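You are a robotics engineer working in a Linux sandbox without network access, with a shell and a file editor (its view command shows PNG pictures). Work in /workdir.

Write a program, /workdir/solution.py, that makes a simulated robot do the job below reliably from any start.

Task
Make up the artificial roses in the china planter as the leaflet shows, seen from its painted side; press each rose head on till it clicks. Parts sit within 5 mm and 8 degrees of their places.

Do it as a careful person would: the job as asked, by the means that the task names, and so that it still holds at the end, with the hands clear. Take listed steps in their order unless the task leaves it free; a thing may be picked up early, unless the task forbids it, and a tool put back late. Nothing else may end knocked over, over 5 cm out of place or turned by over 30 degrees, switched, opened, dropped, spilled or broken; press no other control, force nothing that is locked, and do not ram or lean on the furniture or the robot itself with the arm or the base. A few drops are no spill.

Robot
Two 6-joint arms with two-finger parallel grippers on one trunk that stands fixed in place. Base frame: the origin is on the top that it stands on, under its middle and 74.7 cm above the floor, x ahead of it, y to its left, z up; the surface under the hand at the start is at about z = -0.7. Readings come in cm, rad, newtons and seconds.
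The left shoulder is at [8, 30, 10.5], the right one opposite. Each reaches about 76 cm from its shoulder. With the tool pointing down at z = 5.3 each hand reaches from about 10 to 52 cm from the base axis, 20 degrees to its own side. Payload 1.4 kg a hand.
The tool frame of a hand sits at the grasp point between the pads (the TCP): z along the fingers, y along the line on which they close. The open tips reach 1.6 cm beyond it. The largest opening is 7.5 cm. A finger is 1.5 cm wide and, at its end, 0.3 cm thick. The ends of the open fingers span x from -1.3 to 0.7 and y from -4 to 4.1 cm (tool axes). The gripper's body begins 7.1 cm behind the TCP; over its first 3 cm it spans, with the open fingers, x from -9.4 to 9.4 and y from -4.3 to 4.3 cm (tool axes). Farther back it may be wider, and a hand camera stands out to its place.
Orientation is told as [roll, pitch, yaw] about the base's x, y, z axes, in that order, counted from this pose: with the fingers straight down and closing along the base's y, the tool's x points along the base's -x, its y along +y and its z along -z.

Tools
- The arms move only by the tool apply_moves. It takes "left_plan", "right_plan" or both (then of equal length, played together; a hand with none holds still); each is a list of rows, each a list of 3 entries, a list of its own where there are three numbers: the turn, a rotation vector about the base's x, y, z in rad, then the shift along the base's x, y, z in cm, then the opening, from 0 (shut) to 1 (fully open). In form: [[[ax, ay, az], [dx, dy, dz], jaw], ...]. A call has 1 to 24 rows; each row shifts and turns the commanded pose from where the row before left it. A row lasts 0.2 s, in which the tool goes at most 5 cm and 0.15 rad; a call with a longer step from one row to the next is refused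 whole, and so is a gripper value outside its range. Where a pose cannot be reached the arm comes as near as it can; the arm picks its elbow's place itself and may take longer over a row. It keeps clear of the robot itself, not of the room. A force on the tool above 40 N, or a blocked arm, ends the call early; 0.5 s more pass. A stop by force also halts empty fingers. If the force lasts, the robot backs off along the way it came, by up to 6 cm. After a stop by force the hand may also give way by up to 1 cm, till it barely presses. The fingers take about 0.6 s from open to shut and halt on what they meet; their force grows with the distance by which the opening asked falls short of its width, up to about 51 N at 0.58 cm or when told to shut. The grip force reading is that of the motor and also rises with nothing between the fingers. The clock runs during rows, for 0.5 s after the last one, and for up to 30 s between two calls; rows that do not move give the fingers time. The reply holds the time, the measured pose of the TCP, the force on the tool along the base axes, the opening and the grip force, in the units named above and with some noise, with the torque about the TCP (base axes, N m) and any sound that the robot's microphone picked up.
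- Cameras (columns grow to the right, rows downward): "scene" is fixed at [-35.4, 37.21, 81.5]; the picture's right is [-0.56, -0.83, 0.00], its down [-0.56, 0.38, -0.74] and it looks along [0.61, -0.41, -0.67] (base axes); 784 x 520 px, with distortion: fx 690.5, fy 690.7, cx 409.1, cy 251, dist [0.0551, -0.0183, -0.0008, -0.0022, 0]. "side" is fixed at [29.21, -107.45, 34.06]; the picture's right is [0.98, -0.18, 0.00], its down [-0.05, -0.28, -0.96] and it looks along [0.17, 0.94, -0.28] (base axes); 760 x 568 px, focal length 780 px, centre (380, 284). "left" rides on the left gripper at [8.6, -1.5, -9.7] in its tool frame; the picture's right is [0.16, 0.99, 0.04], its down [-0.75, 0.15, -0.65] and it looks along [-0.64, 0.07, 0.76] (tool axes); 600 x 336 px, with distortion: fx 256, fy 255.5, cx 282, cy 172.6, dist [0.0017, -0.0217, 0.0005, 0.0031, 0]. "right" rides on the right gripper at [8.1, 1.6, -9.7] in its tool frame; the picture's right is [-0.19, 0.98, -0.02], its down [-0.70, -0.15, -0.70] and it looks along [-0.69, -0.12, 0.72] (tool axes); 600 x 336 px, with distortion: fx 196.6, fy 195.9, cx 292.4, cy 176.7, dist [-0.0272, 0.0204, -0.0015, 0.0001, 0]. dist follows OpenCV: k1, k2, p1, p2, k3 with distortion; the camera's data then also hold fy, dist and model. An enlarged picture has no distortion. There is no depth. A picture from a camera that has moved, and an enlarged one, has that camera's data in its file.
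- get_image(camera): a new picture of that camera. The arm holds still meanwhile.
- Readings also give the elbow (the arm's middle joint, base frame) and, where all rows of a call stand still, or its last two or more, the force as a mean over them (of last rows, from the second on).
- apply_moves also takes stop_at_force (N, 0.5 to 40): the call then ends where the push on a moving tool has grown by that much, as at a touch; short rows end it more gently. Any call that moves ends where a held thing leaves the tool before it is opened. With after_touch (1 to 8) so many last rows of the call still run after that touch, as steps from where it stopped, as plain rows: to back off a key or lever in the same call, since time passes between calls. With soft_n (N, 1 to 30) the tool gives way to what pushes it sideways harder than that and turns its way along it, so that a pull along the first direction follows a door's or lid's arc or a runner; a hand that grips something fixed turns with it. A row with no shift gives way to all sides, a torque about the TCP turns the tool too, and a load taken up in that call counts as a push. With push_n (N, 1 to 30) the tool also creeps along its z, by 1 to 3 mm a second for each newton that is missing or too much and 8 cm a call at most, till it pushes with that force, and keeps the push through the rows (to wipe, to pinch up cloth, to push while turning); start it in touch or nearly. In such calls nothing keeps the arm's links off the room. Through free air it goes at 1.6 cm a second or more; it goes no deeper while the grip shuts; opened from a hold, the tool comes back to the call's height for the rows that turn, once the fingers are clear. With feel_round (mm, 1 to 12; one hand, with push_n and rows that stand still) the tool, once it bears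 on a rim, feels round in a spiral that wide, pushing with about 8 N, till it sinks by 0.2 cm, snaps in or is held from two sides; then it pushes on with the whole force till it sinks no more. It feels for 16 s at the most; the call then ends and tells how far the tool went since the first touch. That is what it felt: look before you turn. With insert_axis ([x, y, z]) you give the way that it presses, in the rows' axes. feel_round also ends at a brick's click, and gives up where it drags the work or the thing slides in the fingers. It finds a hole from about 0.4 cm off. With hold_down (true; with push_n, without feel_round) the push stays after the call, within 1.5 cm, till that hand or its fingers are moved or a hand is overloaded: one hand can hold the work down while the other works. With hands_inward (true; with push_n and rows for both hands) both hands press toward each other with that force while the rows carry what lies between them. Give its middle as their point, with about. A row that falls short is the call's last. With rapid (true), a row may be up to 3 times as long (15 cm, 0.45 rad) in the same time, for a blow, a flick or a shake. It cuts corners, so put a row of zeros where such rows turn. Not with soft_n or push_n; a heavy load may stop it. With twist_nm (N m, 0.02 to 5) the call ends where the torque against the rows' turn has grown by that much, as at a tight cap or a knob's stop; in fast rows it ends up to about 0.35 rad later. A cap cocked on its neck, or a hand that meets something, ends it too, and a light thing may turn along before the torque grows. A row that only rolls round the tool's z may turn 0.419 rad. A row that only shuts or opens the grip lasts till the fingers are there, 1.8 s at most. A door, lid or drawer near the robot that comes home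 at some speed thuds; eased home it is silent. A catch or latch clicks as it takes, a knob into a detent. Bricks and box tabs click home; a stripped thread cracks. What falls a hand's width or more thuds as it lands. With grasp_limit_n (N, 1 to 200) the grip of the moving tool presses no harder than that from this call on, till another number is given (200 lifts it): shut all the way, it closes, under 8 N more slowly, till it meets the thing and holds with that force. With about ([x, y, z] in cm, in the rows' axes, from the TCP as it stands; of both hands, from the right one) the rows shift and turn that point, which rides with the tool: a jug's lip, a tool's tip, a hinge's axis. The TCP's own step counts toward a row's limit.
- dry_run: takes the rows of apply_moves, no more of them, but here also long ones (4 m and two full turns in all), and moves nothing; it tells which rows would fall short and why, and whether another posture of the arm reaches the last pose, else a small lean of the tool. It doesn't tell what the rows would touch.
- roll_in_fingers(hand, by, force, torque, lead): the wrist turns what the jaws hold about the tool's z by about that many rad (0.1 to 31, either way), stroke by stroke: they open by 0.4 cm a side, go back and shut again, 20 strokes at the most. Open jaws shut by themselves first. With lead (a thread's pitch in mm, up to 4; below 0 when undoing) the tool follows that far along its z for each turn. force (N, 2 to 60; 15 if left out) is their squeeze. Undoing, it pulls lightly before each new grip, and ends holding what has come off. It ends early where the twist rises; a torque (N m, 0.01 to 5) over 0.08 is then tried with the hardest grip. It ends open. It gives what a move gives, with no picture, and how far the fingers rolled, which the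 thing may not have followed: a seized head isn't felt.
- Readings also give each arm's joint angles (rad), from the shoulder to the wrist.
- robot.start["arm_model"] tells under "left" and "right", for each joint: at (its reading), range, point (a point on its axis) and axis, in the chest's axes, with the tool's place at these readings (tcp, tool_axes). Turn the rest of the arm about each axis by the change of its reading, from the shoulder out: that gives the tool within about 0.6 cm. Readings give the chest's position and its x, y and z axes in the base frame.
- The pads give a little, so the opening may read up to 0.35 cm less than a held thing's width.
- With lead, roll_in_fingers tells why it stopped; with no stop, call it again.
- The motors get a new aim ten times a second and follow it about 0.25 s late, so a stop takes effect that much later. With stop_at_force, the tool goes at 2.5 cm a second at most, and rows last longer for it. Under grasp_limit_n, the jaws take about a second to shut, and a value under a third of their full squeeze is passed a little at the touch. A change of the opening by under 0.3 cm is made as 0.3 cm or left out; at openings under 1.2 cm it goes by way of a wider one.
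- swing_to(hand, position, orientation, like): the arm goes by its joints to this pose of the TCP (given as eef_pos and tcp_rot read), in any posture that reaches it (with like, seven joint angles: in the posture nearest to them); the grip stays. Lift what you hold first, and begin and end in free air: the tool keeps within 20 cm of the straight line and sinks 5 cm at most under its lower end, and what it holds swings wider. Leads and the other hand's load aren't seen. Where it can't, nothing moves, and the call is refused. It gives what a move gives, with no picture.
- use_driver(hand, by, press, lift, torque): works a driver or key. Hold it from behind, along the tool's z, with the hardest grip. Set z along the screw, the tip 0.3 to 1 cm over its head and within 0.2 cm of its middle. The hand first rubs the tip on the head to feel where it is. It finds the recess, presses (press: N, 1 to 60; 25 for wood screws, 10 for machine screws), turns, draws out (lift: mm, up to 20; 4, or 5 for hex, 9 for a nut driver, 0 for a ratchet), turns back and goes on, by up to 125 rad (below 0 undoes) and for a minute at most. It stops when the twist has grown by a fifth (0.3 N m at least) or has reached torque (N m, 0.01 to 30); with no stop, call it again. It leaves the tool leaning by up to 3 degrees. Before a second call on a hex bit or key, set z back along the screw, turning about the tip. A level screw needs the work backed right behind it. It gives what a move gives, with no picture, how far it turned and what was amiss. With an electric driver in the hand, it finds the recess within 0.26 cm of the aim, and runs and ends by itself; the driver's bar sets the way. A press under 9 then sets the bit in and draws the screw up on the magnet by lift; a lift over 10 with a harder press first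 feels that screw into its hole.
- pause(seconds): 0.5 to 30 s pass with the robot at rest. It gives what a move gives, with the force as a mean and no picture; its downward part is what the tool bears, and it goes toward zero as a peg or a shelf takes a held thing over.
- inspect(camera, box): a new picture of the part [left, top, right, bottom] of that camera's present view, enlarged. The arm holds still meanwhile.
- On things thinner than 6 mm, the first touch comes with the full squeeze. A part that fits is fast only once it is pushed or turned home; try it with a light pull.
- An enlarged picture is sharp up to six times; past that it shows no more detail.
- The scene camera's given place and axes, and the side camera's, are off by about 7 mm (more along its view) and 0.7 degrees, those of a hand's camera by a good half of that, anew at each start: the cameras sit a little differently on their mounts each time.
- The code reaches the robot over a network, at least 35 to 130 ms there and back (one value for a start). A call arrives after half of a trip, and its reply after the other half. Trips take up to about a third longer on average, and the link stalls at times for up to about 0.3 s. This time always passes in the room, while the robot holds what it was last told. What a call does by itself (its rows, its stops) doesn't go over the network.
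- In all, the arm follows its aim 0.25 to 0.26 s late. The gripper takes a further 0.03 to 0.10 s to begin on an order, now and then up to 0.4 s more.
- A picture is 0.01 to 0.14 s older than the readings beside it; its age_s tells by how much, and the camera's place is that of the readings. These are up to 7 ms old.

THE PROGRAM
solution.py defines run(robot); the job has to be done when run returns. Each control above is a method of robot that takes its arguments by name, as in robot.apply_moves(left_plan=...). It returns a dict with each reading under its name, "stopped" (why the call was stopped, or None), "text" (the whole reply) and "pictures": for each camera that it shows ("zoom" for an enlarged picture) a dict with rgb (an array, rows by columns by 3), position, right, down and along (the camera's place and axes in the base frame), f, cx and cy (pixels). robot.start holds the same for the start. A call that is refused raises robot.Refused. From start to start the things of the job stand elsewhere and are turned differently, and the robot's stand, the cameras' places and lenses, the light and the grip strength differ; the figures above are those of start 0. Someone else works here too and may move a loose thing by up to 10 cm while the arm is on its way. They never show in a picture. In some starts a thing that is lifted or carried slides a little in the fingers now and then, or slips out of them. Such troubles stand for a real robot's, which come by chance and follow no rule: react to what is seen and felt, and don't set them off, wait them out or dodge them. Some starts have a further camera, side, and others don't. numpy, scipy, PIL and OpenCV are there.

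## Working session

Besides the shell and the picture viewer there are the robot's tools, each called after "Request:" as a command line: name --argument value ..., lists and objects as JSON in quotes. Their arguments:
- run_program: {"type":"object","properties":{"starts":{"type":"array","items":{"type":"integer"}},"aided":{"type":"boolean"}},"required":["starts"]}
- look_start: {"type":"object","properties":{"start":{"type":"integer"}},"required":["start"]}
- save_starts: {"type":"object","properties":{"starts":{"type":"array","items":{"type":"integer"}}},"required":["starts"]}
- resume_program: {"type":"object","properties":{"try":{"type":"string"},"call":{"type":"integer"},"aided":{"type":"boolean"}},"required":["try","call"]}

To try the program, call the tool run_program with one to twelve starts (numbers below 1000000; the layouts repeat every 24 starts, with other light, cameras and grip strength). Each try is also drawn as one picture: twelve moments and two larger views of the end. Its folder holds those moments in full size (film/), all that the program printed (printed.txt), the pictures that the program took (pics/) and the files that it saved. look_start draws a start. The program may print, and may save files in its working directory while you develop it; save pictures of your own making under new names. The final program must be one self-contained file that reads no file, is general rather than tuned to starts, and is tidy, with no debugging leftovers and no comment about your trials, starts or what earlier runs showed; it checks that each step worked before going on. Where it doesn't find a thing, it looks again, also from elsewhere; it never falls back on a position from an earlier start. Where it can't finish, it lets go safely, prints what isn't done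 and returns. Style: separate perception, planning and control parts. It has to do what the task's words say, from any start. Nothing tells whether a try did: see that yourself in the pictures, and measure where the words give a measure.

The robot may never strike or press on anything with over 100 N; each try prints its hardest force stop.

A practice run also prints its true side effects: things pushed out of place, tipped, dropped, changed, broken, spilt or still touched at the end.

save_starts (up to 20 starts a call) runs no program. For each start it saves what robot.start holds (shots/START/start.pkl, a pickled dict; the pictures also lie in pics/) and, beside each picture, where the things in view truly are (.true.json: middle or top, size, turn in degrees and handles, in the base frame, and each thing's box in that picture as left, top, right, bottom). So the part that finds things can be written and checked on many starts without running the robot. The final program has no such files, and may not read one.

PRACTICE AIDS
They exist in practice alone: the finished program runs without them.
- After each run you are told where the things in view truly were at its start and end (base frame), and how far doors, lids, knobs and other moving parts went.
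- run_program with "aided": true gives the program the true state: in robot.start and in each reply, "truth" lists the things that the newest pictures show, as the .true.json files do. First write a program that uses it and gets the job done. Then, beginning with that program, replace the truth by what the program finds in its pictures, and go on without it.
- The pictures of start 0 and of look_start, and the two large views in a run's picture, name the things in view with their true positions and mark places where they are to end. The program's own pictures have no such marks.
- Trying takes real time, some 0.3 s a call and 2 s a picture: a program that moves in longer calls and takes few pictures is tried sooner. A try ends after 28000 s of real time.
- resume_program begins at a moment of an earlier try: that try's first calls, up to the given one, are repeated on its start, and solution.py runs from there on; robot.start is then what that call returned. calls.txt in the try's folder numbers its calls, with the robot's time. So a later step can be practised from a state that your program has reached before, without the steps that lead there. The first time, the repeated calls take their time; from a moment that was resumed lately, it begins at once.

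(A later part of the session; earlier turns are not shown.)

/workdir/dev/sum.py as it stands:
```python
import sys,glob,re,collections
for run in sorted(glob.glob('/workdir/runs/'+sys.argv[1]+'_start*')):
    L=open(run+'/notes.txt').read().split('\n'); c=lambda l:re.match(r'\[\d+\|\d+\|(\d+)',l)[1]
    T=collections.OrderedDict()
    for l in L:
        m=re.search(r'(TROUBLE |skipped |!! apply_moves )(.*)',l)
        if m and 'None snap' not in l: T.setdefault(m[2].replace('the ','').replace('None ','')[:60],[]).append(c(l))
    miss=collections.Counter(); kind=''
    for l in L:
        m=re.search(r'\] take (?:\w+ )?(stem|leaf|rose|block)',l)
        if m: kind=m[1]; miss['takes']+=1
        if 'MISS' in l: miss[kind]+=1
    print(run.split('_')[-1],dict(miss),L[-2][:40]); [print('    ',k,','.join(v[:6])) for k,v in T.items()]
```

Request:
run_program --starts '[187,188,189,190,191,192,193,194,195,196,197,204]' --aided true

```text
start 187: the program ran to its end; ended at 1597 s after 1022 calls; force stops 0; side effects: none; picture: runs/054_start187/film.png
truly, at the start (base frame, cm): china planter middle [41.3, 12.8, 2.0], turned -88.0 degrees; stem block middle [9.6, -2.3, 2.2], turned 76.0 degrees; short flower stem middle [47.8, 43.9, 5.4], turned -97.0 degrees; medium flower stem middle [46.8, 35.9, 7.1], turned -97.0 degrees; leaf pair middle [28.1, 50.7, 0.1], turned -31.0 degrees; long flower stem middle [48.7, 47.3, 8.7], turned -116.0 degrees; leaf pair middle [23.9, 36.8, 0.1], turned -14.0 degrees; medium flower stem middle [47.3, 39.9, 7.1], turned -97.0 degrees; leaf pair middle [29.3, 25.1, 0.1], turned 158.0 degrees; short flower stem middle [46.3, 31.9, 5.4], turned -97.0 degrees; blue rose head middle [25.5, -39.0, 0.9],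 turned -14.0 degrees; pink rose head middle [45.1, -10.6, 0.9], turned -76.0 degrees; white rose head middle [54.7, -12.3, 0.9], turned 167.0 degrees; yellow rose head middle [46.9, -29.4, 0.9], turned -45.0 degrees; red rose head middle [37.8, -19.3, 1.8], turned -62.0 degrees
truly, at the end (base frame, cm): china planter middle [41.3, 12.8, 2.0], turned -88.0 degrees; stem block middle [41.2, 12.8, 3.1], turned 92.0 degrees; short flower stem middle [41.6, 3.2, 5.8], turned 168.0 degrees; medium flower stem middle [41.0, 17.6, 7.4], turned -120.0 degrees; leaf pair middle [41.0, 17.5, 10.3], turned -89.0 degrees; long flower stem middle [41.2, 12.8, 9.1], turned 166.0 degrees; leaf pair middle [41.2, 12.8, 13.5], turned -87.0 degrees; medium flower stem middle [41.4, 8.0, 7.4], turned -118.0 degrees; leaf pair middle [41.4, 7.9, 10.3], turned 90.0 degrees; short flower stem middle [41.0, 22.4, 5.8], turned -116.0 degrees; blue rose head middle [41.0, 22.4, 12.2], turned 152.0 degrees; pink rose head middle [41.0, 17.6, 15.5], turned -104.0 degrees; white rose head middle [41.2, 12.8, 18.7], turned -132.0 degrees; yellow rose head middle [41.4, 8.0, 15.5], turned -12.0 degrees; red rose head middle [41.6, 3.2, 12.2], turned 13.0 degrees

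start 188: the program ran to its end; ended at 1221 s after 789 calls; force stops 0; side effects: none; picture: runs/054_start188/film.png
truly, at the start (base frame, cm): china planter middle [41.4, -19.7, 2.0], turned 82.0 degrees; stem block middle [28.7, -23.6, 2.2], turned -81.0 degrees; short flower stem middle [39.4, 12.8, 5.6], turned -81.0 degrees; medium flower stem middle [41.5, 0.4, 7.2], turned -81.0 degrees; leaf pair middle [16.7, -9.4, 0.0], turned -172.0 degrees; long flower stem middle [38.4, 16.9, 8.9], turned -81.0 degrees; leaf pair middle [15.6, 12.4, 0.0], turned 92.0 degrees; medium flower stem middle [40.1, 8.7, 7.2], turned -81.0 degrees; leaf pair middle [33.4, 7.9, 0.0], turned -138.0 degrees; short flower stem middle [40.8, 4.5, 5.6], turned -81.0 degrees; blue rose head middle [54.2, -42.1, 0.8], turned 20.0 degrees; pink rose head middle [65.3, -53.6, 0.8], turned -19.0 degrees; white rose head middle [21.9, -39.0, 0.8], turned 116.0 degrees; yellow rose head middle [37.7, -42.4, 1.8], turned -156.0 degrees; red rose head middle [40.4, -59.5, 1.8], turned -169.0 degrees
truly, at the end (base frame, cm): china planter middle [41.4, -19.7, 2.0], turned 82.0 degrees; stem block middle [41.4, -19.6, 3.2], turned -98.0 degrees; short flower stem middle [42.8, -9.7, 6.0], turned -127.0 degrees; medium flower stem middle [40.6, -24.5, 7.6], turned -129.0 degrees; leaf pair middle [40.6, -24.5, 10.6], turned 81.0 degrees; long flower stem middle [41.3, -19.6, 9.3], turned -126.0 degrees; leaf pair middle [41.3, -19.5, 13.9], turned 82.0 degrees; medium flower stem middle [42.0, -14.6, 7.6], turned -99.0 degrees; leaf pair middle [42.0, -14.6, 10.6], turned 81.0 degrees; short flower stem middle [39.9, -29.5, 6.0], turned -128.0 degrees;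 blue rose head middle [39.9, -29.5, 12.6], turned 30.0 degrees; pink rose head middle [40.6, -24.5, 16.0], turned 47.0 degrees; white rose head middle [41.3, -19.5, 19.3], turned -133.0 degrees; yellow rose head middle [42.0, -14.6, 16.0], turned -115.0 degrees; red rose head middle [42.8, -9.7, 12.6], turned -86.0 degrees

start 189: the program ran to its end; ended at 355 s after 200 calls; force stops 0; side effects: none; picture: runs/054_start189/film.png
truly, at the start (base frame, cm): china planter middle [37.1, -8.6, 2.5], turned -99.0 degrees; stem block middle [20.7, -16.9, 2.7], turned -100.0 degrees; short flower stem middle [47.7, 26.5, 6.2], turned -97.0 degrees; medium flower stem middle [46.2, 13.5, 8.0], turned -97.0 degrees; leaf pair middle [46.0, 39.7, 0.4], turned -106.0 degrees; long flower stem middle [47.9, 30.9, 9.8], turned -97.0 degrees; leaf pair middle [58.2, 21.7, 0.4], turned 69.0 degrees; medium flower stem middle [47.2, 22.0, 8.0], turned -97.0 degrees; leaf pair middle [17.6, 23.6, 0.4], turned -5.0 degrees; short flower stem middle [46.7, 17.8, 6.2], turned -97.0 degrees; blue rose head middle [21.3, -36.5, 1.3], turned 91.0 degrees; pink rose head middle [38.5, -55.2, 1.3], turned -3.0 degrees; red rose head middle [13.1, -48.8, 1.3], turned -105.0 degrees; white rose head middle [44.9, -28.6, 1.2], turned -13.0 degrees; yellow rose head middle [47.6, -17.9, 1.3], turned 51.0 degrees; rose planter leaflet middle [64.2, -13.8, 12.3], turned -92.0 degrees
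truly, at the end (base frame, cm): china planter middle [37.1, -8.6, 2.5], turned -99.0 degrees; stem block middle [20.7, -16.9, 2.7], turned -100.0 degrees; short flower stem middle [47.7, 26.5, 6.2], turned -97.0 degrees; medium flower stem middle [46.2, 13.5, 8.0], turned -97.0 degrees; leaf pair middle [46.0, 39.7, 0.4], turned -106.0 degrees; long flower stem middle [47.9, 30.9, 9.8], turned -97.0 degrees; leaf pair middle [58.2, 21.7, 0.4], turned 69.0 degrees; medium flower stem middle [47.2, 22.0, 8.0], turned -97.0 degrees; leaf pair middle [17.6, 23.6, 0.4], turned -5.0 degrees; short flower stem middle [46.7, 17.8, 6.2], turned -97.0 degrees; blue rose head middle [21.3, -36.5, 1.3], turned 91.0 degrees; pink rose head middle [38.5, -55.2, 1.3], turned -3.0 degrees; red rose head middle [13.1, -48.8, 1.3], turned -105.0 degrees; white rose head middle [44.9, -28.6, 1.2], turned -13.0 degrees; yellow rose head middle [47.6, -17.9, 1.3], turned 51.0 degrees
The roses are not made up: no free way for the left arm
While clearing away: no free way for the left arm

start 190: the program ran to its end; ended at 1269 s after 833 calls; force stops 0; side effects: none; picture: runs/054_start190/film.png
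truly, at the start (base frame, cm): china planter middle [44.0, -17.6, 2.1], turned -69.0 degrees; stem block middle [28.8, -24.6, 2.3], turned -84.0 degrees; short flower stem middle [40.2, 1.3, 5.8], turned -76.0 degrees; medium flower stem middle [37.0, 13.6, 7.5], turned -76.0 degrees; leaf pair middle [10.6, -13.0, 0.1], turned -54.0 degrees; long flower stem middle [35.7, 17.7, 9.2], turned -76.0 degrees; leaf pair middle [41.4, 25.2, 0.1], turned 45.0 degrees; medium flower stem middle [38.1, 9.5, 7.5], turned -76.0 degrees; leaf pair middle [15.9, -1.5, 0.1], turned 114.0 degrees; short flower stem middle [39.2, 5.4, 5.8], turned -76.0 degrees; blue rose head middle [59.4, -41.0, 1.0], turned 12.0 degrees; pink rose head middle [67.8, -42.0, 1.0], turned 151.0 degrees; red rose head middle [49.9, -53.3, 2.0], turned -169.0 degrees; white rose head middle [38.8, -38.8, 1.0], turned -143.0 degrees; yellow rose head middle [27.7, -43.4, 1.0], turned -104.0 degrees
truly, at the end (base frame, cm): china planter middle [44.0, -17.6, 2.1], turned -69.0 degrees; stem block middle [44.1, -17.5, 3.3], turned 111.0 degrees; short flower stem middle [47.7, -27.1, 6.2], turned -100.0 degrees; medium flower stem middle [42.2, -12.7, 7.9], turned -70.0 degrees; leaf pair middle [45.8, -22.2, 10.9], turned -70.0 degrees; long flower stem middle [44.1, -17.6, 9.6], turned -99.0 degrees; leaf pair middle [44.1, -17.5, 14.3], turned -69.0 degrees; medium flower stem middle [45.8, -22.2, 7.9], turned -98.0 degrees; leaf pair middle [42.2, -12.7, 10.9], turned 108.0 degrees; short flower stem middle [40.4, -8.0, 6.2], turned -84.0 degrees; blue rose head middle [40.4, -8.0, 12.9], turned -11.0 degrees; pink rose head middle [42.2, -12.7, 16.4], turned 126.0 degrees; red rose head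 middle [44.0, -17.6, 19.8], turned -104.0 degrees; white rose head middle [45.8, -22.2, 16.4], turned -136.0 degrees; yellow rose head middle [47.7, -27.1, 12.9], turned -85.0 degrees

start 191: the program ran to its end; ended at 1670 s after 1041 calls; force stops 0; side effects: none; picture: runs/054_start191/film.png
truly, at the start (base frame, cm): china planter middle [34.9, 5.3, 2.1], turned -98.0 degrees; stem block middle [15.1, 13.8, 2.3], turned 89.0 degrees; short flower stem middle [40.2, 39.3, 5.5], turned -87.0 degrees; medium flower stem middle [40.9, 27.5, 7.1], turned -87.0 degrees; leaf pair middle [25.3, 45.1, 0.3], turned 35.0 degrees; long flower stem middle [39.7, 43.2, 8.7], turned -87.0 degrees; leaf pair middle [23.7, 28.1, 0.3], turned -175.0 degrees; medium flower stem middle [40.4, 35.3, 7.1], turned -87.0 degrees; leaf pair middle [45.2, -1.1, 0.2], turned -168.0 degrees; short flower stem middle [40.7, 31.4, 5.5], turned -87.0 degrees; blue rose head middle [26.6, -32.0, 1.0], turned 179.0 degrees; pink rose head middle [25.9, 6.3, 1.0], turned 74.0 degrees; red rose head middle [42.3, -24.9, 1.9], turned 42.0 degrees; white rose head middle [23.0, -12.5, 1.0], turned -62.0 degrees; yellow rose head middle [39.5, -41.2, 1.0], turned -97.0 degrees; rose planter leaflet middle [63.4, 17.3, 12.7], turned -84.0 degrees
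truly, at the end (base frame, cm): china planter middle [34.9, 5.3, 2.1], turned -98.0 degrees; stem block middle [34.8, 5.3, 3.2], turned 82.0 degrees; short flower stem middle [33.5, -3.9, 5.8], turned 174.0 degrees; medium flower stem middle [35.6, 10.0, 7.4], turned -113.0 degrees; leaf pair middle [34.1, 0.7, 10.2], turned -98.0 degrees; long flower stem middle [34.8, 5.3, 9.0], turned -128.0 degrees; leaf pair middle [34.8, 5.4, 13.4], turned 82.0 degrees; medium flower stem middle [34.1, 0.7, 7.4], turned -98.0 degrees; leaf pair middle [35.6, 9.9, 10.2], turned -96.0 degrees; short flower stem middle [36.1, 14.6, 5.8], turned -120.0 degrees; blue rose head middle [36.1, 14.6, 12.1], turned -87.0 degrees; pink rose head middle [35.6, 10.0, 15.3], turned 20.0 degrees; red rose head middle [34.9, 5.4, 18.5], turned 110.0 degrees; white rose head middle [34.1, 0.7, 15.3], turned -69.0 degrees; yellow rose head middle [33.5, -3.9, 12.1], turned -28.0 degrees

start 192: the program ran to its end; ended at 1612 s after 1079 calls; force stops 0; side effects: none; picture: runs/054_start192/film.png
truly, at the start (base frame, cm): china planter middle [39.2, -20.8, 2.2], turned -81.0 degrees; stem block middle [23.0, -24.7, 2.4], turned -71.0 degrees; short flower stem middle [40.9, 13.1, 5.7], turned -80.0 degrees; medium flower stem middle [42.4, 5.0, 7.4], turned -80.0 degrees; leaf pair middle [50.2, 3.3, 0.2], turned -171.0 degrees; long flower stem middle [39.2, 21.3, 9.1], turned -80.0 degrees; leaf pair middle [14.9, 14.4, 0.2], turned 76.0 degrees; medium flower stem middle [40.2, 17.2, 7.4], turned -80.0 degrees; leaf pair middle [24.5, 30.1, 0.2], turned -115.0 degrees; short flower stem middle [41.6, 9.1, 5.7], turned -80.0 degrees; yellow rose head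 middle [50.1, -20.1, 1.0], turned 112.0 degrees; white rose head middle [63.2, -41.9, 1.0], turned 136.0 degrees; blue rose head middle [34.6, -36.6, 1.0], turned 9.0 degrees; red rose head middle [56.5, -33.3, 1.0], turned 170.0 degrees; pink rose head middle [31.6, -48.1, 1.0], turned -133.0 degrees; rose planter leaflet middle [67.7, -8.5, 13.1], turned -79.0 degrees
truly, at the end (base frame, cm): china planter middle [39.2, -20.9, 2.2], turned -81.0 degrees; stem block middle [39.3, -20.9, 3.4], turned 99.0 degrees; short flower stem middle [37.7, -11.2, 6.1], turned -81.0 degrees; medium flower stem middle [40.1, -25.8, 7.8], turned -96.0 degrees; leaf pair middle [40.1, -25.8, 10.7], turned 97.0 degrees; long flower stem middle [39.3, -20.8, 9.5], turned -110.0 degrees; leaf pair middle [38.5, -16.1, 10.7], turned -79.0 degrees; medium flower stem middle [38.6, -16.0, 7.8], turned -96.0 degrees; leaf pair middle [39.3, -20.9, 14.1], turned 97.0 degrees; short flower stem middle [40.9, -30.6, 6.1], turned -96.0 degrees; yellow rose head middle [37.7, -11.2, 12.7], turned 115.0 degrees; white rose head middle [38.6, -16.1, 16.1], turned -141.0 degrees; blue rose head middle [39.3, -20.8, 19.4], turned -36.0 degrees; red rose head middle [40.1, -25.8, 16.1], turned 104.0 degrees; pink rose head middle [40.9, -30.6, 12.7], turned -137.0 degrees

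start 193: the program ran to its end; ended at 1297 s after 847 calls; force stops 0; side effects: none; picture: runs/054_start193/film.png
truly, at the start (base frame, cm): china planter middle [40.8, -10.1, 2.9], turned 99.0 degrees; stem block middle [22.2, -16.3, 3.1], turned -89.0 degrees; short flower stem middle [45.5, 20.7, 6.6], turned -92.0 degrees; medium flower stem middle [45.1, 7.9, 8.3], turned -92.0 degrees; leaf pair middle [28.5, 31.4, 0.9], turned 156.0 degrees; long flower stem middle [45.3, 25.0, 10.0], turned -92.0 degrees; leaf pair middle [24.2, 0.5, 0.9], turned 91.0 degrees; medium flower stem middle [45.3, 16.5, 8.3], turned -92.0 degrees; leaf pair middle [12.5, 0.8, 0.9], turned -179.0 degrees; short flower stem middle [45.2, 12.2, 6.6], turned -92.0 degrees; yellow rose head middle [12.1, -42.8, 1.7], turned -178.0 degrees; white rose head middle [36.1, -30.8, 1.7], turned -56.0 degrees; blue rose head middle [18.9, -35.2, 1.7], turned 160.0 degrees; red rose head middle [50.5, -33.0, 1.7], turned 24.0 degrees; pink rose head middle [36.7, -43.0, 2.7], turned -128.0 degrees; rose planter leaflet middle [66.2, -18.4, 13.4], turned -92.0 degrees
truly, at the end (base frame, cm): china planter middle [40.8, -10.1, 2.9], turned 99.0 degrees; stem block middle [40.8, -10.2, 4.1], turned -80.0 degrees; short flower stem middle [39.2, -0.1, 7.0], turned -141.0 degrees; medium flower stem middle [41.7, -15.3, 8.7], turned -66.0 degrees; leaf pair middle [40.9, -10.1, 15.2], turned 98.0 degrees; long flower stem middle [40.9, -10.1, 10.4], turned -126.0 degrees; leaf pair middle [41.7, -15.3, 11.7], turned 100.0 degrees; medium flower stem middle [39.9, -5.1, 8.7], turned -155.0 degrees; leaf pair middle [40.0, -5.0, 11.7], turned 100.0 degrees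; short flower stem middle [42.4, -20.2, 7.0], turned -82.0 degrees; yellow rose head middle [42.4, -20.2, 13.8], turned -110.0 degrees; white rose head middle [41.7, -15.3, 17.2], turned -16.0 degrees; blue rose head middle [40.9, -10.1, 20.7], turned -70.0 degrees; red rose head middle [39.9, -5.1, 17.2], turned 95.0 degrees; pink rose head middle [39.2, -0.1, 13.8], turned -28.0 degrees

start 194: the program ran to its end; ended at 1498 s after 980 calls; force stops 0; side effects: none; picture: runs/054_start194/film.png
truly, at the start (base frame, cm): china planter middle [36.4, -1.9, 2.6], turned -97.0 degrees; stem block middle [20.1, -16.9, 2.7], turned -118.0 degrees; short flower stem middle [43.2, 9.7, 5.9], turned -90.0 degrees; medium flower stem middle [43.2, 21.5, 7.5], turned -90.0 degrees; leaf pair middle [48.6, 8.9, 0.7], turned -15.0 degrees; long flower stem middle [42.9, 25.4, 9.1], turned -90.0 degrees; leaf pair middle [18.4, 14.2, 0.7], turned -142.0 degrees; medium flower stem middle [43.2, 13.6, 7.5], turned -90.0 degrees; leaf pair middle [26.0, 36.9, 0.7], turned -82.0 degrees; short flower stem middle [43.2, 17.5, 5.9], turned -90.0 degrees; blue rose head middle [39.5, -49.5, 2.4], turned -38.0 degrees; yellow rose head middle [15.3, -36.6, 1.5], turned -121.0 degrees; white rose head middle [44.7, -28.2, 1.5], turned -9.0 degrees; red rose head middle [34.7, -35.7, 2.4], turned -149.0 degrees; pink rose head middle [46.7, -59.8, 1.5], turned -97.0 degrees; rose planter leaflet middle [64.1, -8.9, 13.6], turned -91.0 degrees
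truly, at the end (base frame, cm): china planter middle [36.4, -1.9, 2.6], turned -97.0 degrees; stem block middle [36.3, -1.8, 3.7], turned -97.0 degrees; short flower stem middle [35.2, -11.1, 6.3], turned -52.0 degrees; medium flower stem middle [37.0, 2.8, 7.9], turned -156.0 degrees; leaf pair middle [35.7, -6.5, 10.6], turned -98.0 degrees; long flower stem middle [36.3, -1.8, 9.5], turned -127.0 degrees; leaf pair middle [37.0, 2.8, 10.6], turned 82.0 degrees; medium flower stem middle [35.7, -6.5, 7.9], turned -82.0 degrees; leaf pair middle [36.3, -1.8, 13.8], turned -97.0 degrees; short flower stem middle [37.6, 7.4, 6.3], turned -111.0 degrees; blue rose head middle [37.6, 7.4, 12.5], turned 44.0 degrees; yellow rose head middle [37.0, 2.8, 15.7], turned 173.0 degrees; white rose head middle [36.3, -1.8, 18.9], turned 57.0 degrees; red rose head middle [35.8, -6.5, 15.7], turned -67.0 degrees; pink rose head middle [35.2, -11.1, 12.5], turned 15.0 degrees

start 195: the program ran to its end; ended at 1424 s after 970 calls; force stops 0; side effects: none; picture: runs/054_start195/film.png
truly, at the start (base frame, cm): china planter middle [40.7, -20.7, 2.5], turned -82.0 degrees; stem block middle [26.8, -23.5, 2.7], turned 82.0 degrees; short flower stem middle [37.9, 15.5, 6.3], turned -77.0 degrees; medium flower stem middle [39.8, 6.7, 8.1], turned -77.0 degrees; leaf pair middle [18.9, -6.4, 0.4], turned -80.0 degrees; long flower stem middle [36.6, 19.8, 9.9], turned -77.0 degrees; leaf pair middle [21.5, 25.2, 0.4], turned -69.0 degrees; medium flower stem middle [40.8, 2.4, 8.1], turned -77.0 degrees; leaf pair middle [49.7, -10.3, 0.4], turned -153.0 degrees; short flower stem middle [38.8, 11.1, 6.3], turned -77.0 degrees; blue rose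 head middle [48.3, -40.1, 2.3], turned -7.0 degrees; pink rose head middle [23.3, -41.8, 1.2], turned -22.0 degrees; red rose head middle [31.0, -66.0, 1.2], turned 122.0 degrees; yellow rose head middle [65.9, -42.6, 1.2], turned 86.0 degrees; white rose head middle [27.1, -53.4, 1.2], turned 47.0 degrees
truly, at the end (base frame, cm): china planter middle [40.7, -20.7, 2.5], turned -82.0 degrees; stem block middle [40.8, -20.7, 3.7], turned 98.0 degrees; short flower stem middle [39.3, -10.1, 6.7], turned -96.0 degrees; medium flower stem middle [40.0, -15.3, 8.5], turned -97.0 degrees; leaf pair middle [39.9, -15.4, 11.7], turned -82.0 degrees; long flower stem middle [40.7, -20.6, 10.3], turned -127.0 degrees; leaf pair middle [41.6, -26.0, 11.7], turned -83.0 degrees; medium flower stem middle [41.6, -26.0, 8.5], turned -97.0 degrees; leaf pair middle [40.7, -20.6, 15.3], turned -82.0 degrees; short flower stem middle [42.3, -31.3, 6.7], turned -127.0 degrees; blue rose head middle [39.3, -10.1, 13.8], turned -119.0 degrees; pink rose head middle [40.0, -15.3, 17.4], turned 47.0 degrees; red rose head middle [40.7, -20.6, 21.1], turned -157.0 degrees; yellow rose head middle [41.6, -26.0, 17.4], turned 146.0 degrees; white rose head middle [42.3, -31.3, 13.8], turned 100.0 degrees

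start 196: the program ran to its end; ended at 1688 s after 1064 calls; force stops 0; side effects: none; picture: runs/054_start196/film.png
truly, at the start (base frame, cm): china planter middle [30.8, 10.6, 2.0], turned -79.0 degrees; stem block middle [21.6, 4.6, 2.2], turned 95.0 degrees; short flower stem middle [31.7, 30.6, 5.5], turned -78.0 degrees; medium flower stem middle [29.1, 42.5, 7.1], turned -78.0 degrees; leaf pair middle [-1.1, 8.7, 0.1], turned -66.0 degrees; long flower stem middle [28.0, 46.4, 8.7], turned -78.0 degrees; leaf pair middle [15.3, 53.8, 0.1], turned 152.0 degrees; medium flower stem middle [30.8, 34.6, 7.1], turned -78.0 degrees; leaf pair middle [21.0, 41.6, 0.1], turned 122.0 degrees; short flower stem middle [30.0, 38.5, 5.5], turned -78.0 degrees; yellow rose head middle [43.1, -2.5, 0.9], turned -171.0 degrees; blue rose head middle [20.9, -34.2, 0.9], turned 159.0 degrees; red rose head middle [40.1, 18.4, 0.9], turned 102.0 degrees; white rose head middle [18.2, -23.1, 0.9], turned -131.0 degrees; pink rose head middle [37.4, -16.2, 1.9], turned -169.0 degrees
truly, at the end (base frame, cm): china planter middle [30.8, 10.6, 2.0], turned -79.0 degrees; stem block middle [30.8, 10.6, 3.2], turned 100.0 degrees; short flower stem middle [32.6, 1.2, 5.9], turned -138.0 degrees; medium flower stem middle [31.6, 5.8, 7.5], turned -169.0 degrees; leaf pair middle [30.7, 10.7, 13.6], turned 101.0 degrees; long flower stem middle [30.7, 10.6, 9.1], turned -124.0 degrees; leaf pair middle [29.9, 15.3, 10.3], turned 100.0 degrees; medium flower stem middle [30.0, 15.3, 7.5], turned -154.0 degrees; leaf pair middle [31.7, 5.8, 10.3], turned -81.0 degrees; short flower stem middle [29.1, 20.1, 5.9], turned -113.0 degrees; yellow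 rose head middle [29.1, 20.1, 12.2], turned 108.0 degrees; blue rose head middle [30.0, 15.3, 15.5], turned 173.0 degrees; red rose head middle [30.7, 10.7, 18.8], turned -40.0 degrees; white rose head middle [31.6, 5.8, 15.5], turned -135.0 degrees; pink rose head middle [32.6, 1.2, 12.2], turned -141.0 degrees

start 197: the program ran to its end; ended at 1433 s after 915 calls; force stops 0; side effects: none; picture: runs/054_start197/film.png
truly, at the start (base frame, cm): china planter middle [37.8, -24.8, 2.0], turned -93.0 degrees; stem block middle [17.5, -21.3, 2.2], turned -86.0 degrees; short flower stem middle [41.7, 12.5, 5.5], turned -90.0 degrees; medium flower stem middle [41.8, 0.4, 7.1], turned -90.0 degrees; leaf pair middle [35.0, 7.4, 0.1], turned 166.0 degrees; long flower stem middle [41.4, 16.6, 8.8], turned -90.0 degrees; leaf pair middle [25.3, -6.2, 0.1], turned -101.0 degrees; medium flower stem middle [41.7, 8.3, 7.1], turned -90.0 degrees; leaf pair middle [18.5, 3.2, 0.1], turned 104.0 degrees; short flower stem middle [41.8, 4.4, 5.5], turned -90.0 degrees; yellow rose head middle [9.7, -52.1, 0.9], turned -131.0 degrees; white rose head middle [55.7, -62.5, 0.9], turned 150.0 degrees; blue rose head middle [51.6, -52.2, 0.9], turned 117.0 degrees; red rose head middle [29.5, -67.0, 0.9], turned -169.0 degrees; pink rose head middle [47.0, -30.3, 0.9], turned 33.0 degrees; rose planter leaflet middle [63.3, -20.7, 13.5], turned -92.0 degrees
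truly, at the end (base frame, cm): china planter middle [37.8, -24.8, 2.0], turned -93.0 degrees; stem block middle [37.8, -24.7, 3.2], turned -93.0 degrees; short flower stem middle [38.4, -15.1, 5.9], turned -139.0 degrees; medium flower stem middle [38.0, -19.9, 7.5], turned -138.0 degrees; leaf pair middle [38.0, -19.9, 10.3], turned 87.0 degrees; long flower stem middle [37.8, -24.7, 9.1], turned -137.0 degrees; leaf pair middle [37.4, -29.4, 10.3], turned -93.0 degrees; medium flower stem middle [37.5, -29.4, 7.5], turned -137.0 degrees; leaf pair middle [37.8, -24.7, 13.6], turned 88.0 degrees; short flower stem middle [37.2, -34.4, 5.9], turned -124.0 degrees; yellow rose head middle [38.4, -15.1, 12.3], turned 32.0 degrees; white rose head middle [38.0, -19.9, 15.6], turned -123.0 degrees; blue rose head middle [37.8, -24.7, 18.8], turned 170.0 degrees; red rose head middle [37.5, -29.4, 15.6], turned -79.0 degrees; pink rose head middle [37.2, -34.4, 12.3], turned 43.0 degrees

start 204: the program ran to its end; ended at 1381 s after 904 calls; force stops 0; side effects: none; picture: runs/054_start204/film.png
truly, at the start (base frame, cm): china planter middle [49.4, 2.5, 2.4], turned 113.0 degrees; stem block middle [27.9, 0.6, 2.6], turned -77.0 degrees; short flower stem middle [38.3, 34.0, 5.9], turned -81.0 degrees; medium flower stem middle [40.2, 21.6, 7.6], turned -81.0 degrees; leaf pair middle [51.8, 38.1, 0.4], turned 45.0 degrees; long flower stem middle [37.3, 38.0, 9.3], turned -81.0 degrees; leaf pair middle [36.4, 11.9, 0.4], turned -16.0 degrees; medium flower stem middle [38.9, 29.8, 7.6], turned -81.0 degrees; leaf pair middle [18.3, 7.0, 0.4], turned -14.0 degrees; short flower stem middle [39.6, 25.7, 5.9], turned -81.0 degrees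; yellow rose head middle [37.9, -21.9, 2.2], turned -40.0 degrees; blue rose head middle [35.4, -52.6, 1.2], turned -35.0 degrees; red rose head middle [14.0, -5.8, 1.2], turned 127.0 degrees; white rose head middle [37.0, -9.9, 1.2], turned -67.0 degrees; pink rose head middle [24.4, -31.3, 1.2], turned -123.0 degrees; rose planter leaflet middle [65.8, 10.9, 12.0], turned -80.0 degrees
truly, at the end (base frame, cm): china planter middle [49.4, 2.5, 2.4], turned 113.0 degrees; stem block middle [49.5, 2.5, 3.5], turned -67.0 degrees; short flower stem middle [45.7, 11.7, 6.3], turned -142.0 degrees; medium flower stem middle [51.3, -2.1, 8.0], turned -65.0 degrees; leaf pair middle [49.4, 2.5, 14.3], turned 112.0 degrees; long flower stem middle [49.4, 2.5, 9.7], turned -128.0 degrees; leaf pair middle [51.3, -2.1, 10.9], turned -66.0 degrees; medium flower stem middle [47.6, 7.1, 8.0], turned -141.0 degrees; leaf pair middle [47.6, 7.2, 10.9], turned 113.0 degrees; short flower stem middle [53.3, -6.7, 6.3], turned -95.0 degrees; yellow rose head middle [53.3, -6.7, 12.9], turned -33.0 degrees; blue rose head middle [51.3, -2.1, 16.3], turned 47.0 degrees; red rose head middle [49.5, 2.4, 19.7], turned 166.0 degrees; white rose head middle [47.6, 7.1, 16.3], turned -73.0 degrees; pink rose head middle [45.8, 11.9, 12.9], turned -100.0 degrees
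```

```bash
cd /workdir && python3 dev/sum.py 054; tail -40 runs/054_start189/notes.txt | cut -c1-190
```

```text
start187 {'takes': 20, 'stem': 1, 'leaf': 1, 'rose': 1} [1950|126|1022] END 318 MB
start188 {'takes': 14, 'stem': 1} [1704|97|789] END 308 MB
start189 {} [489|64|200] END 306 MB
start190 {'takes': 15, 'leaf': 1, 'rose': 2} [1724|102|833] END 297 MB
start191 {'takes': 18, 'stem': 1, 'leaf': 1} [2165|191|1041] END 393 MB
     fingers missed leaf 676
     no free way for left arm 821
     blue rose could not be brought over short stem 831
start192 {'takes': 21, 'stem': 4, 'leaf': 4} [1999|122|1079] END 296 MB
     blue rose is not where it was 922
start193 {'takes': 18, 'rose': 1} [1704|110|847] END 312 MB
     yellow rose is not where it was 578
     right arm stopped short: out of reach 590,792
start194 {'takes': 18, 'leaf': 3, 'rose': 1} [1894|119|980] END 302 MB
start195 {'takes': 16, 'leaf': 7, 'rose': 1} [1888|128|970] END 304 MB
     leaf did not find medium stem 646
start196 {'takes': 20, 'leaf': 2, 'rose': 2} [2098|207|1064] END 373 MB
     no free way for left arm 658,673,676,682,688
     leaf cannot be placed as it is held 679,685,691
start197 {'takes': 15, 'stem': 4} [1911|179|915] END 362 MB
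start204 {'takes': 17, 'leaf': 1} [1810|110|904] END 314 MB
     red rose is not where it was 842
[13|2|10] face 2.5 0.68
[57|4|40] misfit [0.57 0.97 1.07] 14 [  7.9    6.27   2.95 -26.57  24.94   4.86] [ -9.42  10.58  -0.86 -16.22 -35.46   6.41]
[129|10|99] planter [0.66, 0.59, 0.58] [1.51, 1.31, 1.32]
[143|13|99] block [0.83, 0.72, 0.71] [1.64, 1.22, 1.32]
[157|15|99] red rose [0.89, 0.75, 0.01] [1.32, 1.13]
[166|17|99] pink rose [0.75, 0.07, 0.03] [1.14]
[174|18|99] yellow rose [0.47, 0.04, 0.02] [0.95]
[180|20|99] blue rose [0.83, 0.0, 0.0] [1.33]
[189|21|99] white rose [0.58, 0.54, 0.48] [0.93, 0.84, 0.73]
[195|22|99] redness [0.29 0.1 ]
[214|26|99] stems [-0.   1.   0.1  0.7  0.3  0.1  0.   0.9  0.2  0.7  0.2  0.1  0.1  0.   0.9] [1 0 3 4 2]
[229|28|99] leaf [0.71, 0.62, 0.44] [1.46, 1.21, 1.11]
[239|30|99] leaf [0.62, 0.44, 0.33] [1.21, 1.11]
[248|32|99] leaf [0.44, 0.24, 0.2] [1.11]
[290|34|117] misfit [0.67 1.25 1.31] 22 [  8.63   4.56   7.45 -29.17  24.93   3.5 ] [ -9.33   7.58   5.85 -19.18 -35.57   5.93]
[302|37|121]   place block 1.91 [0.97 0.98] 0.95 [ 20.3  -16.94  -0.33] [-0. -0.  1.]
[326|41|125]   place planter 2.17 [0.81 0.89] 0.97 [36.6  -8.72 -0.07] [-0. -0.  1.]
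[344|44|129]   place block 1.93 [0.92 0.96] 0.94 [ 20.19 -16.93  -0.3 ] [-0.   -0.01  1.  ]
[348|44|131] paint 1.0 1.0 0.19 37.24
[370|48|135]   place planter 2.22 [0.97 0.95] 0.94 [36.45 -8.67 -0.31] [-0. -0.  1.]
[378|49|139] stems [ 0.   0.9 -0.1  0.9  0.1  0.   0.   0.9  0.   0.9  0.   0.   0.   0.   0.9] [1 0 3 4 2]
[384|49|143]   place medium stem 1.66 [0.85 0.83] 0.78 [45.58 13.49  0.27] [ 0. -0.  1.]
[389|49|147]   place short stem 1.65 [0.9  0.95] 0.75 [46.27 17.84  0.47] [-0.  0.  1.]
[394|50|151]   place medium stem 1.83 [0.94 0.87] 0.66 [46.73 22.25  0.33] [-0.01 -0.02  1.  ]
[399|50|155]   place short stem 1.81 [0.93 0.9 ] 0.69 [47.08 26.54  0.47] [-0. -0.  1.]
[403|51|159]   place long stem 1.8 [0.91 0.9 ] 0.6 [47.65 30.94  0.37] [-0.03  0.    1.  ]
[408|51|163]   place leaf 1.83 [0.91 0.94] 0.9 [17.01 23.7  -0.14] [-0. -0.  1.]
[415|52|167]   place leaf 1.86 [0.94 0.95] 0.89 [57.7  21.81 -0.18] [0. 0. 1.]
[421|53|171]   place leaf 1.87 [0.95 0.96] 0.92 [45.53 39.74 -0.3 ] [-0.01  0.01  1.  ]
[429|54|175]   place red rose 0.93 0.94 [ 12.09 -49.26   3.58] [ 0.22  0.32 -0.92]
[434|55|179]   place pink rose 0.96 0.95 [ 37.79 -55.15  -0.18] [-0.07 -0.03  1.  ]
[441|56|183]   place yellow rose 1.0 0.99 [ 47.18 -17.85  -0.22] [-0.06 -0.01  1.  ]
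[451|58|187]   place blue rose 1.09 0.96 [ 20.95 -36.52  -0.18] [0.03 0.   1.  ]
[461|59|193]   place white rose 0.43 0.45 [-7.44 11.79  1.07] [0.77 0.63 0.1 ]
[468|60|197]   place white rose 0.23 0.0 [-6.15 16.31  2.8 ] [-0.03 -0.98 -0.18]
[489|64|200] END 306 MB
```

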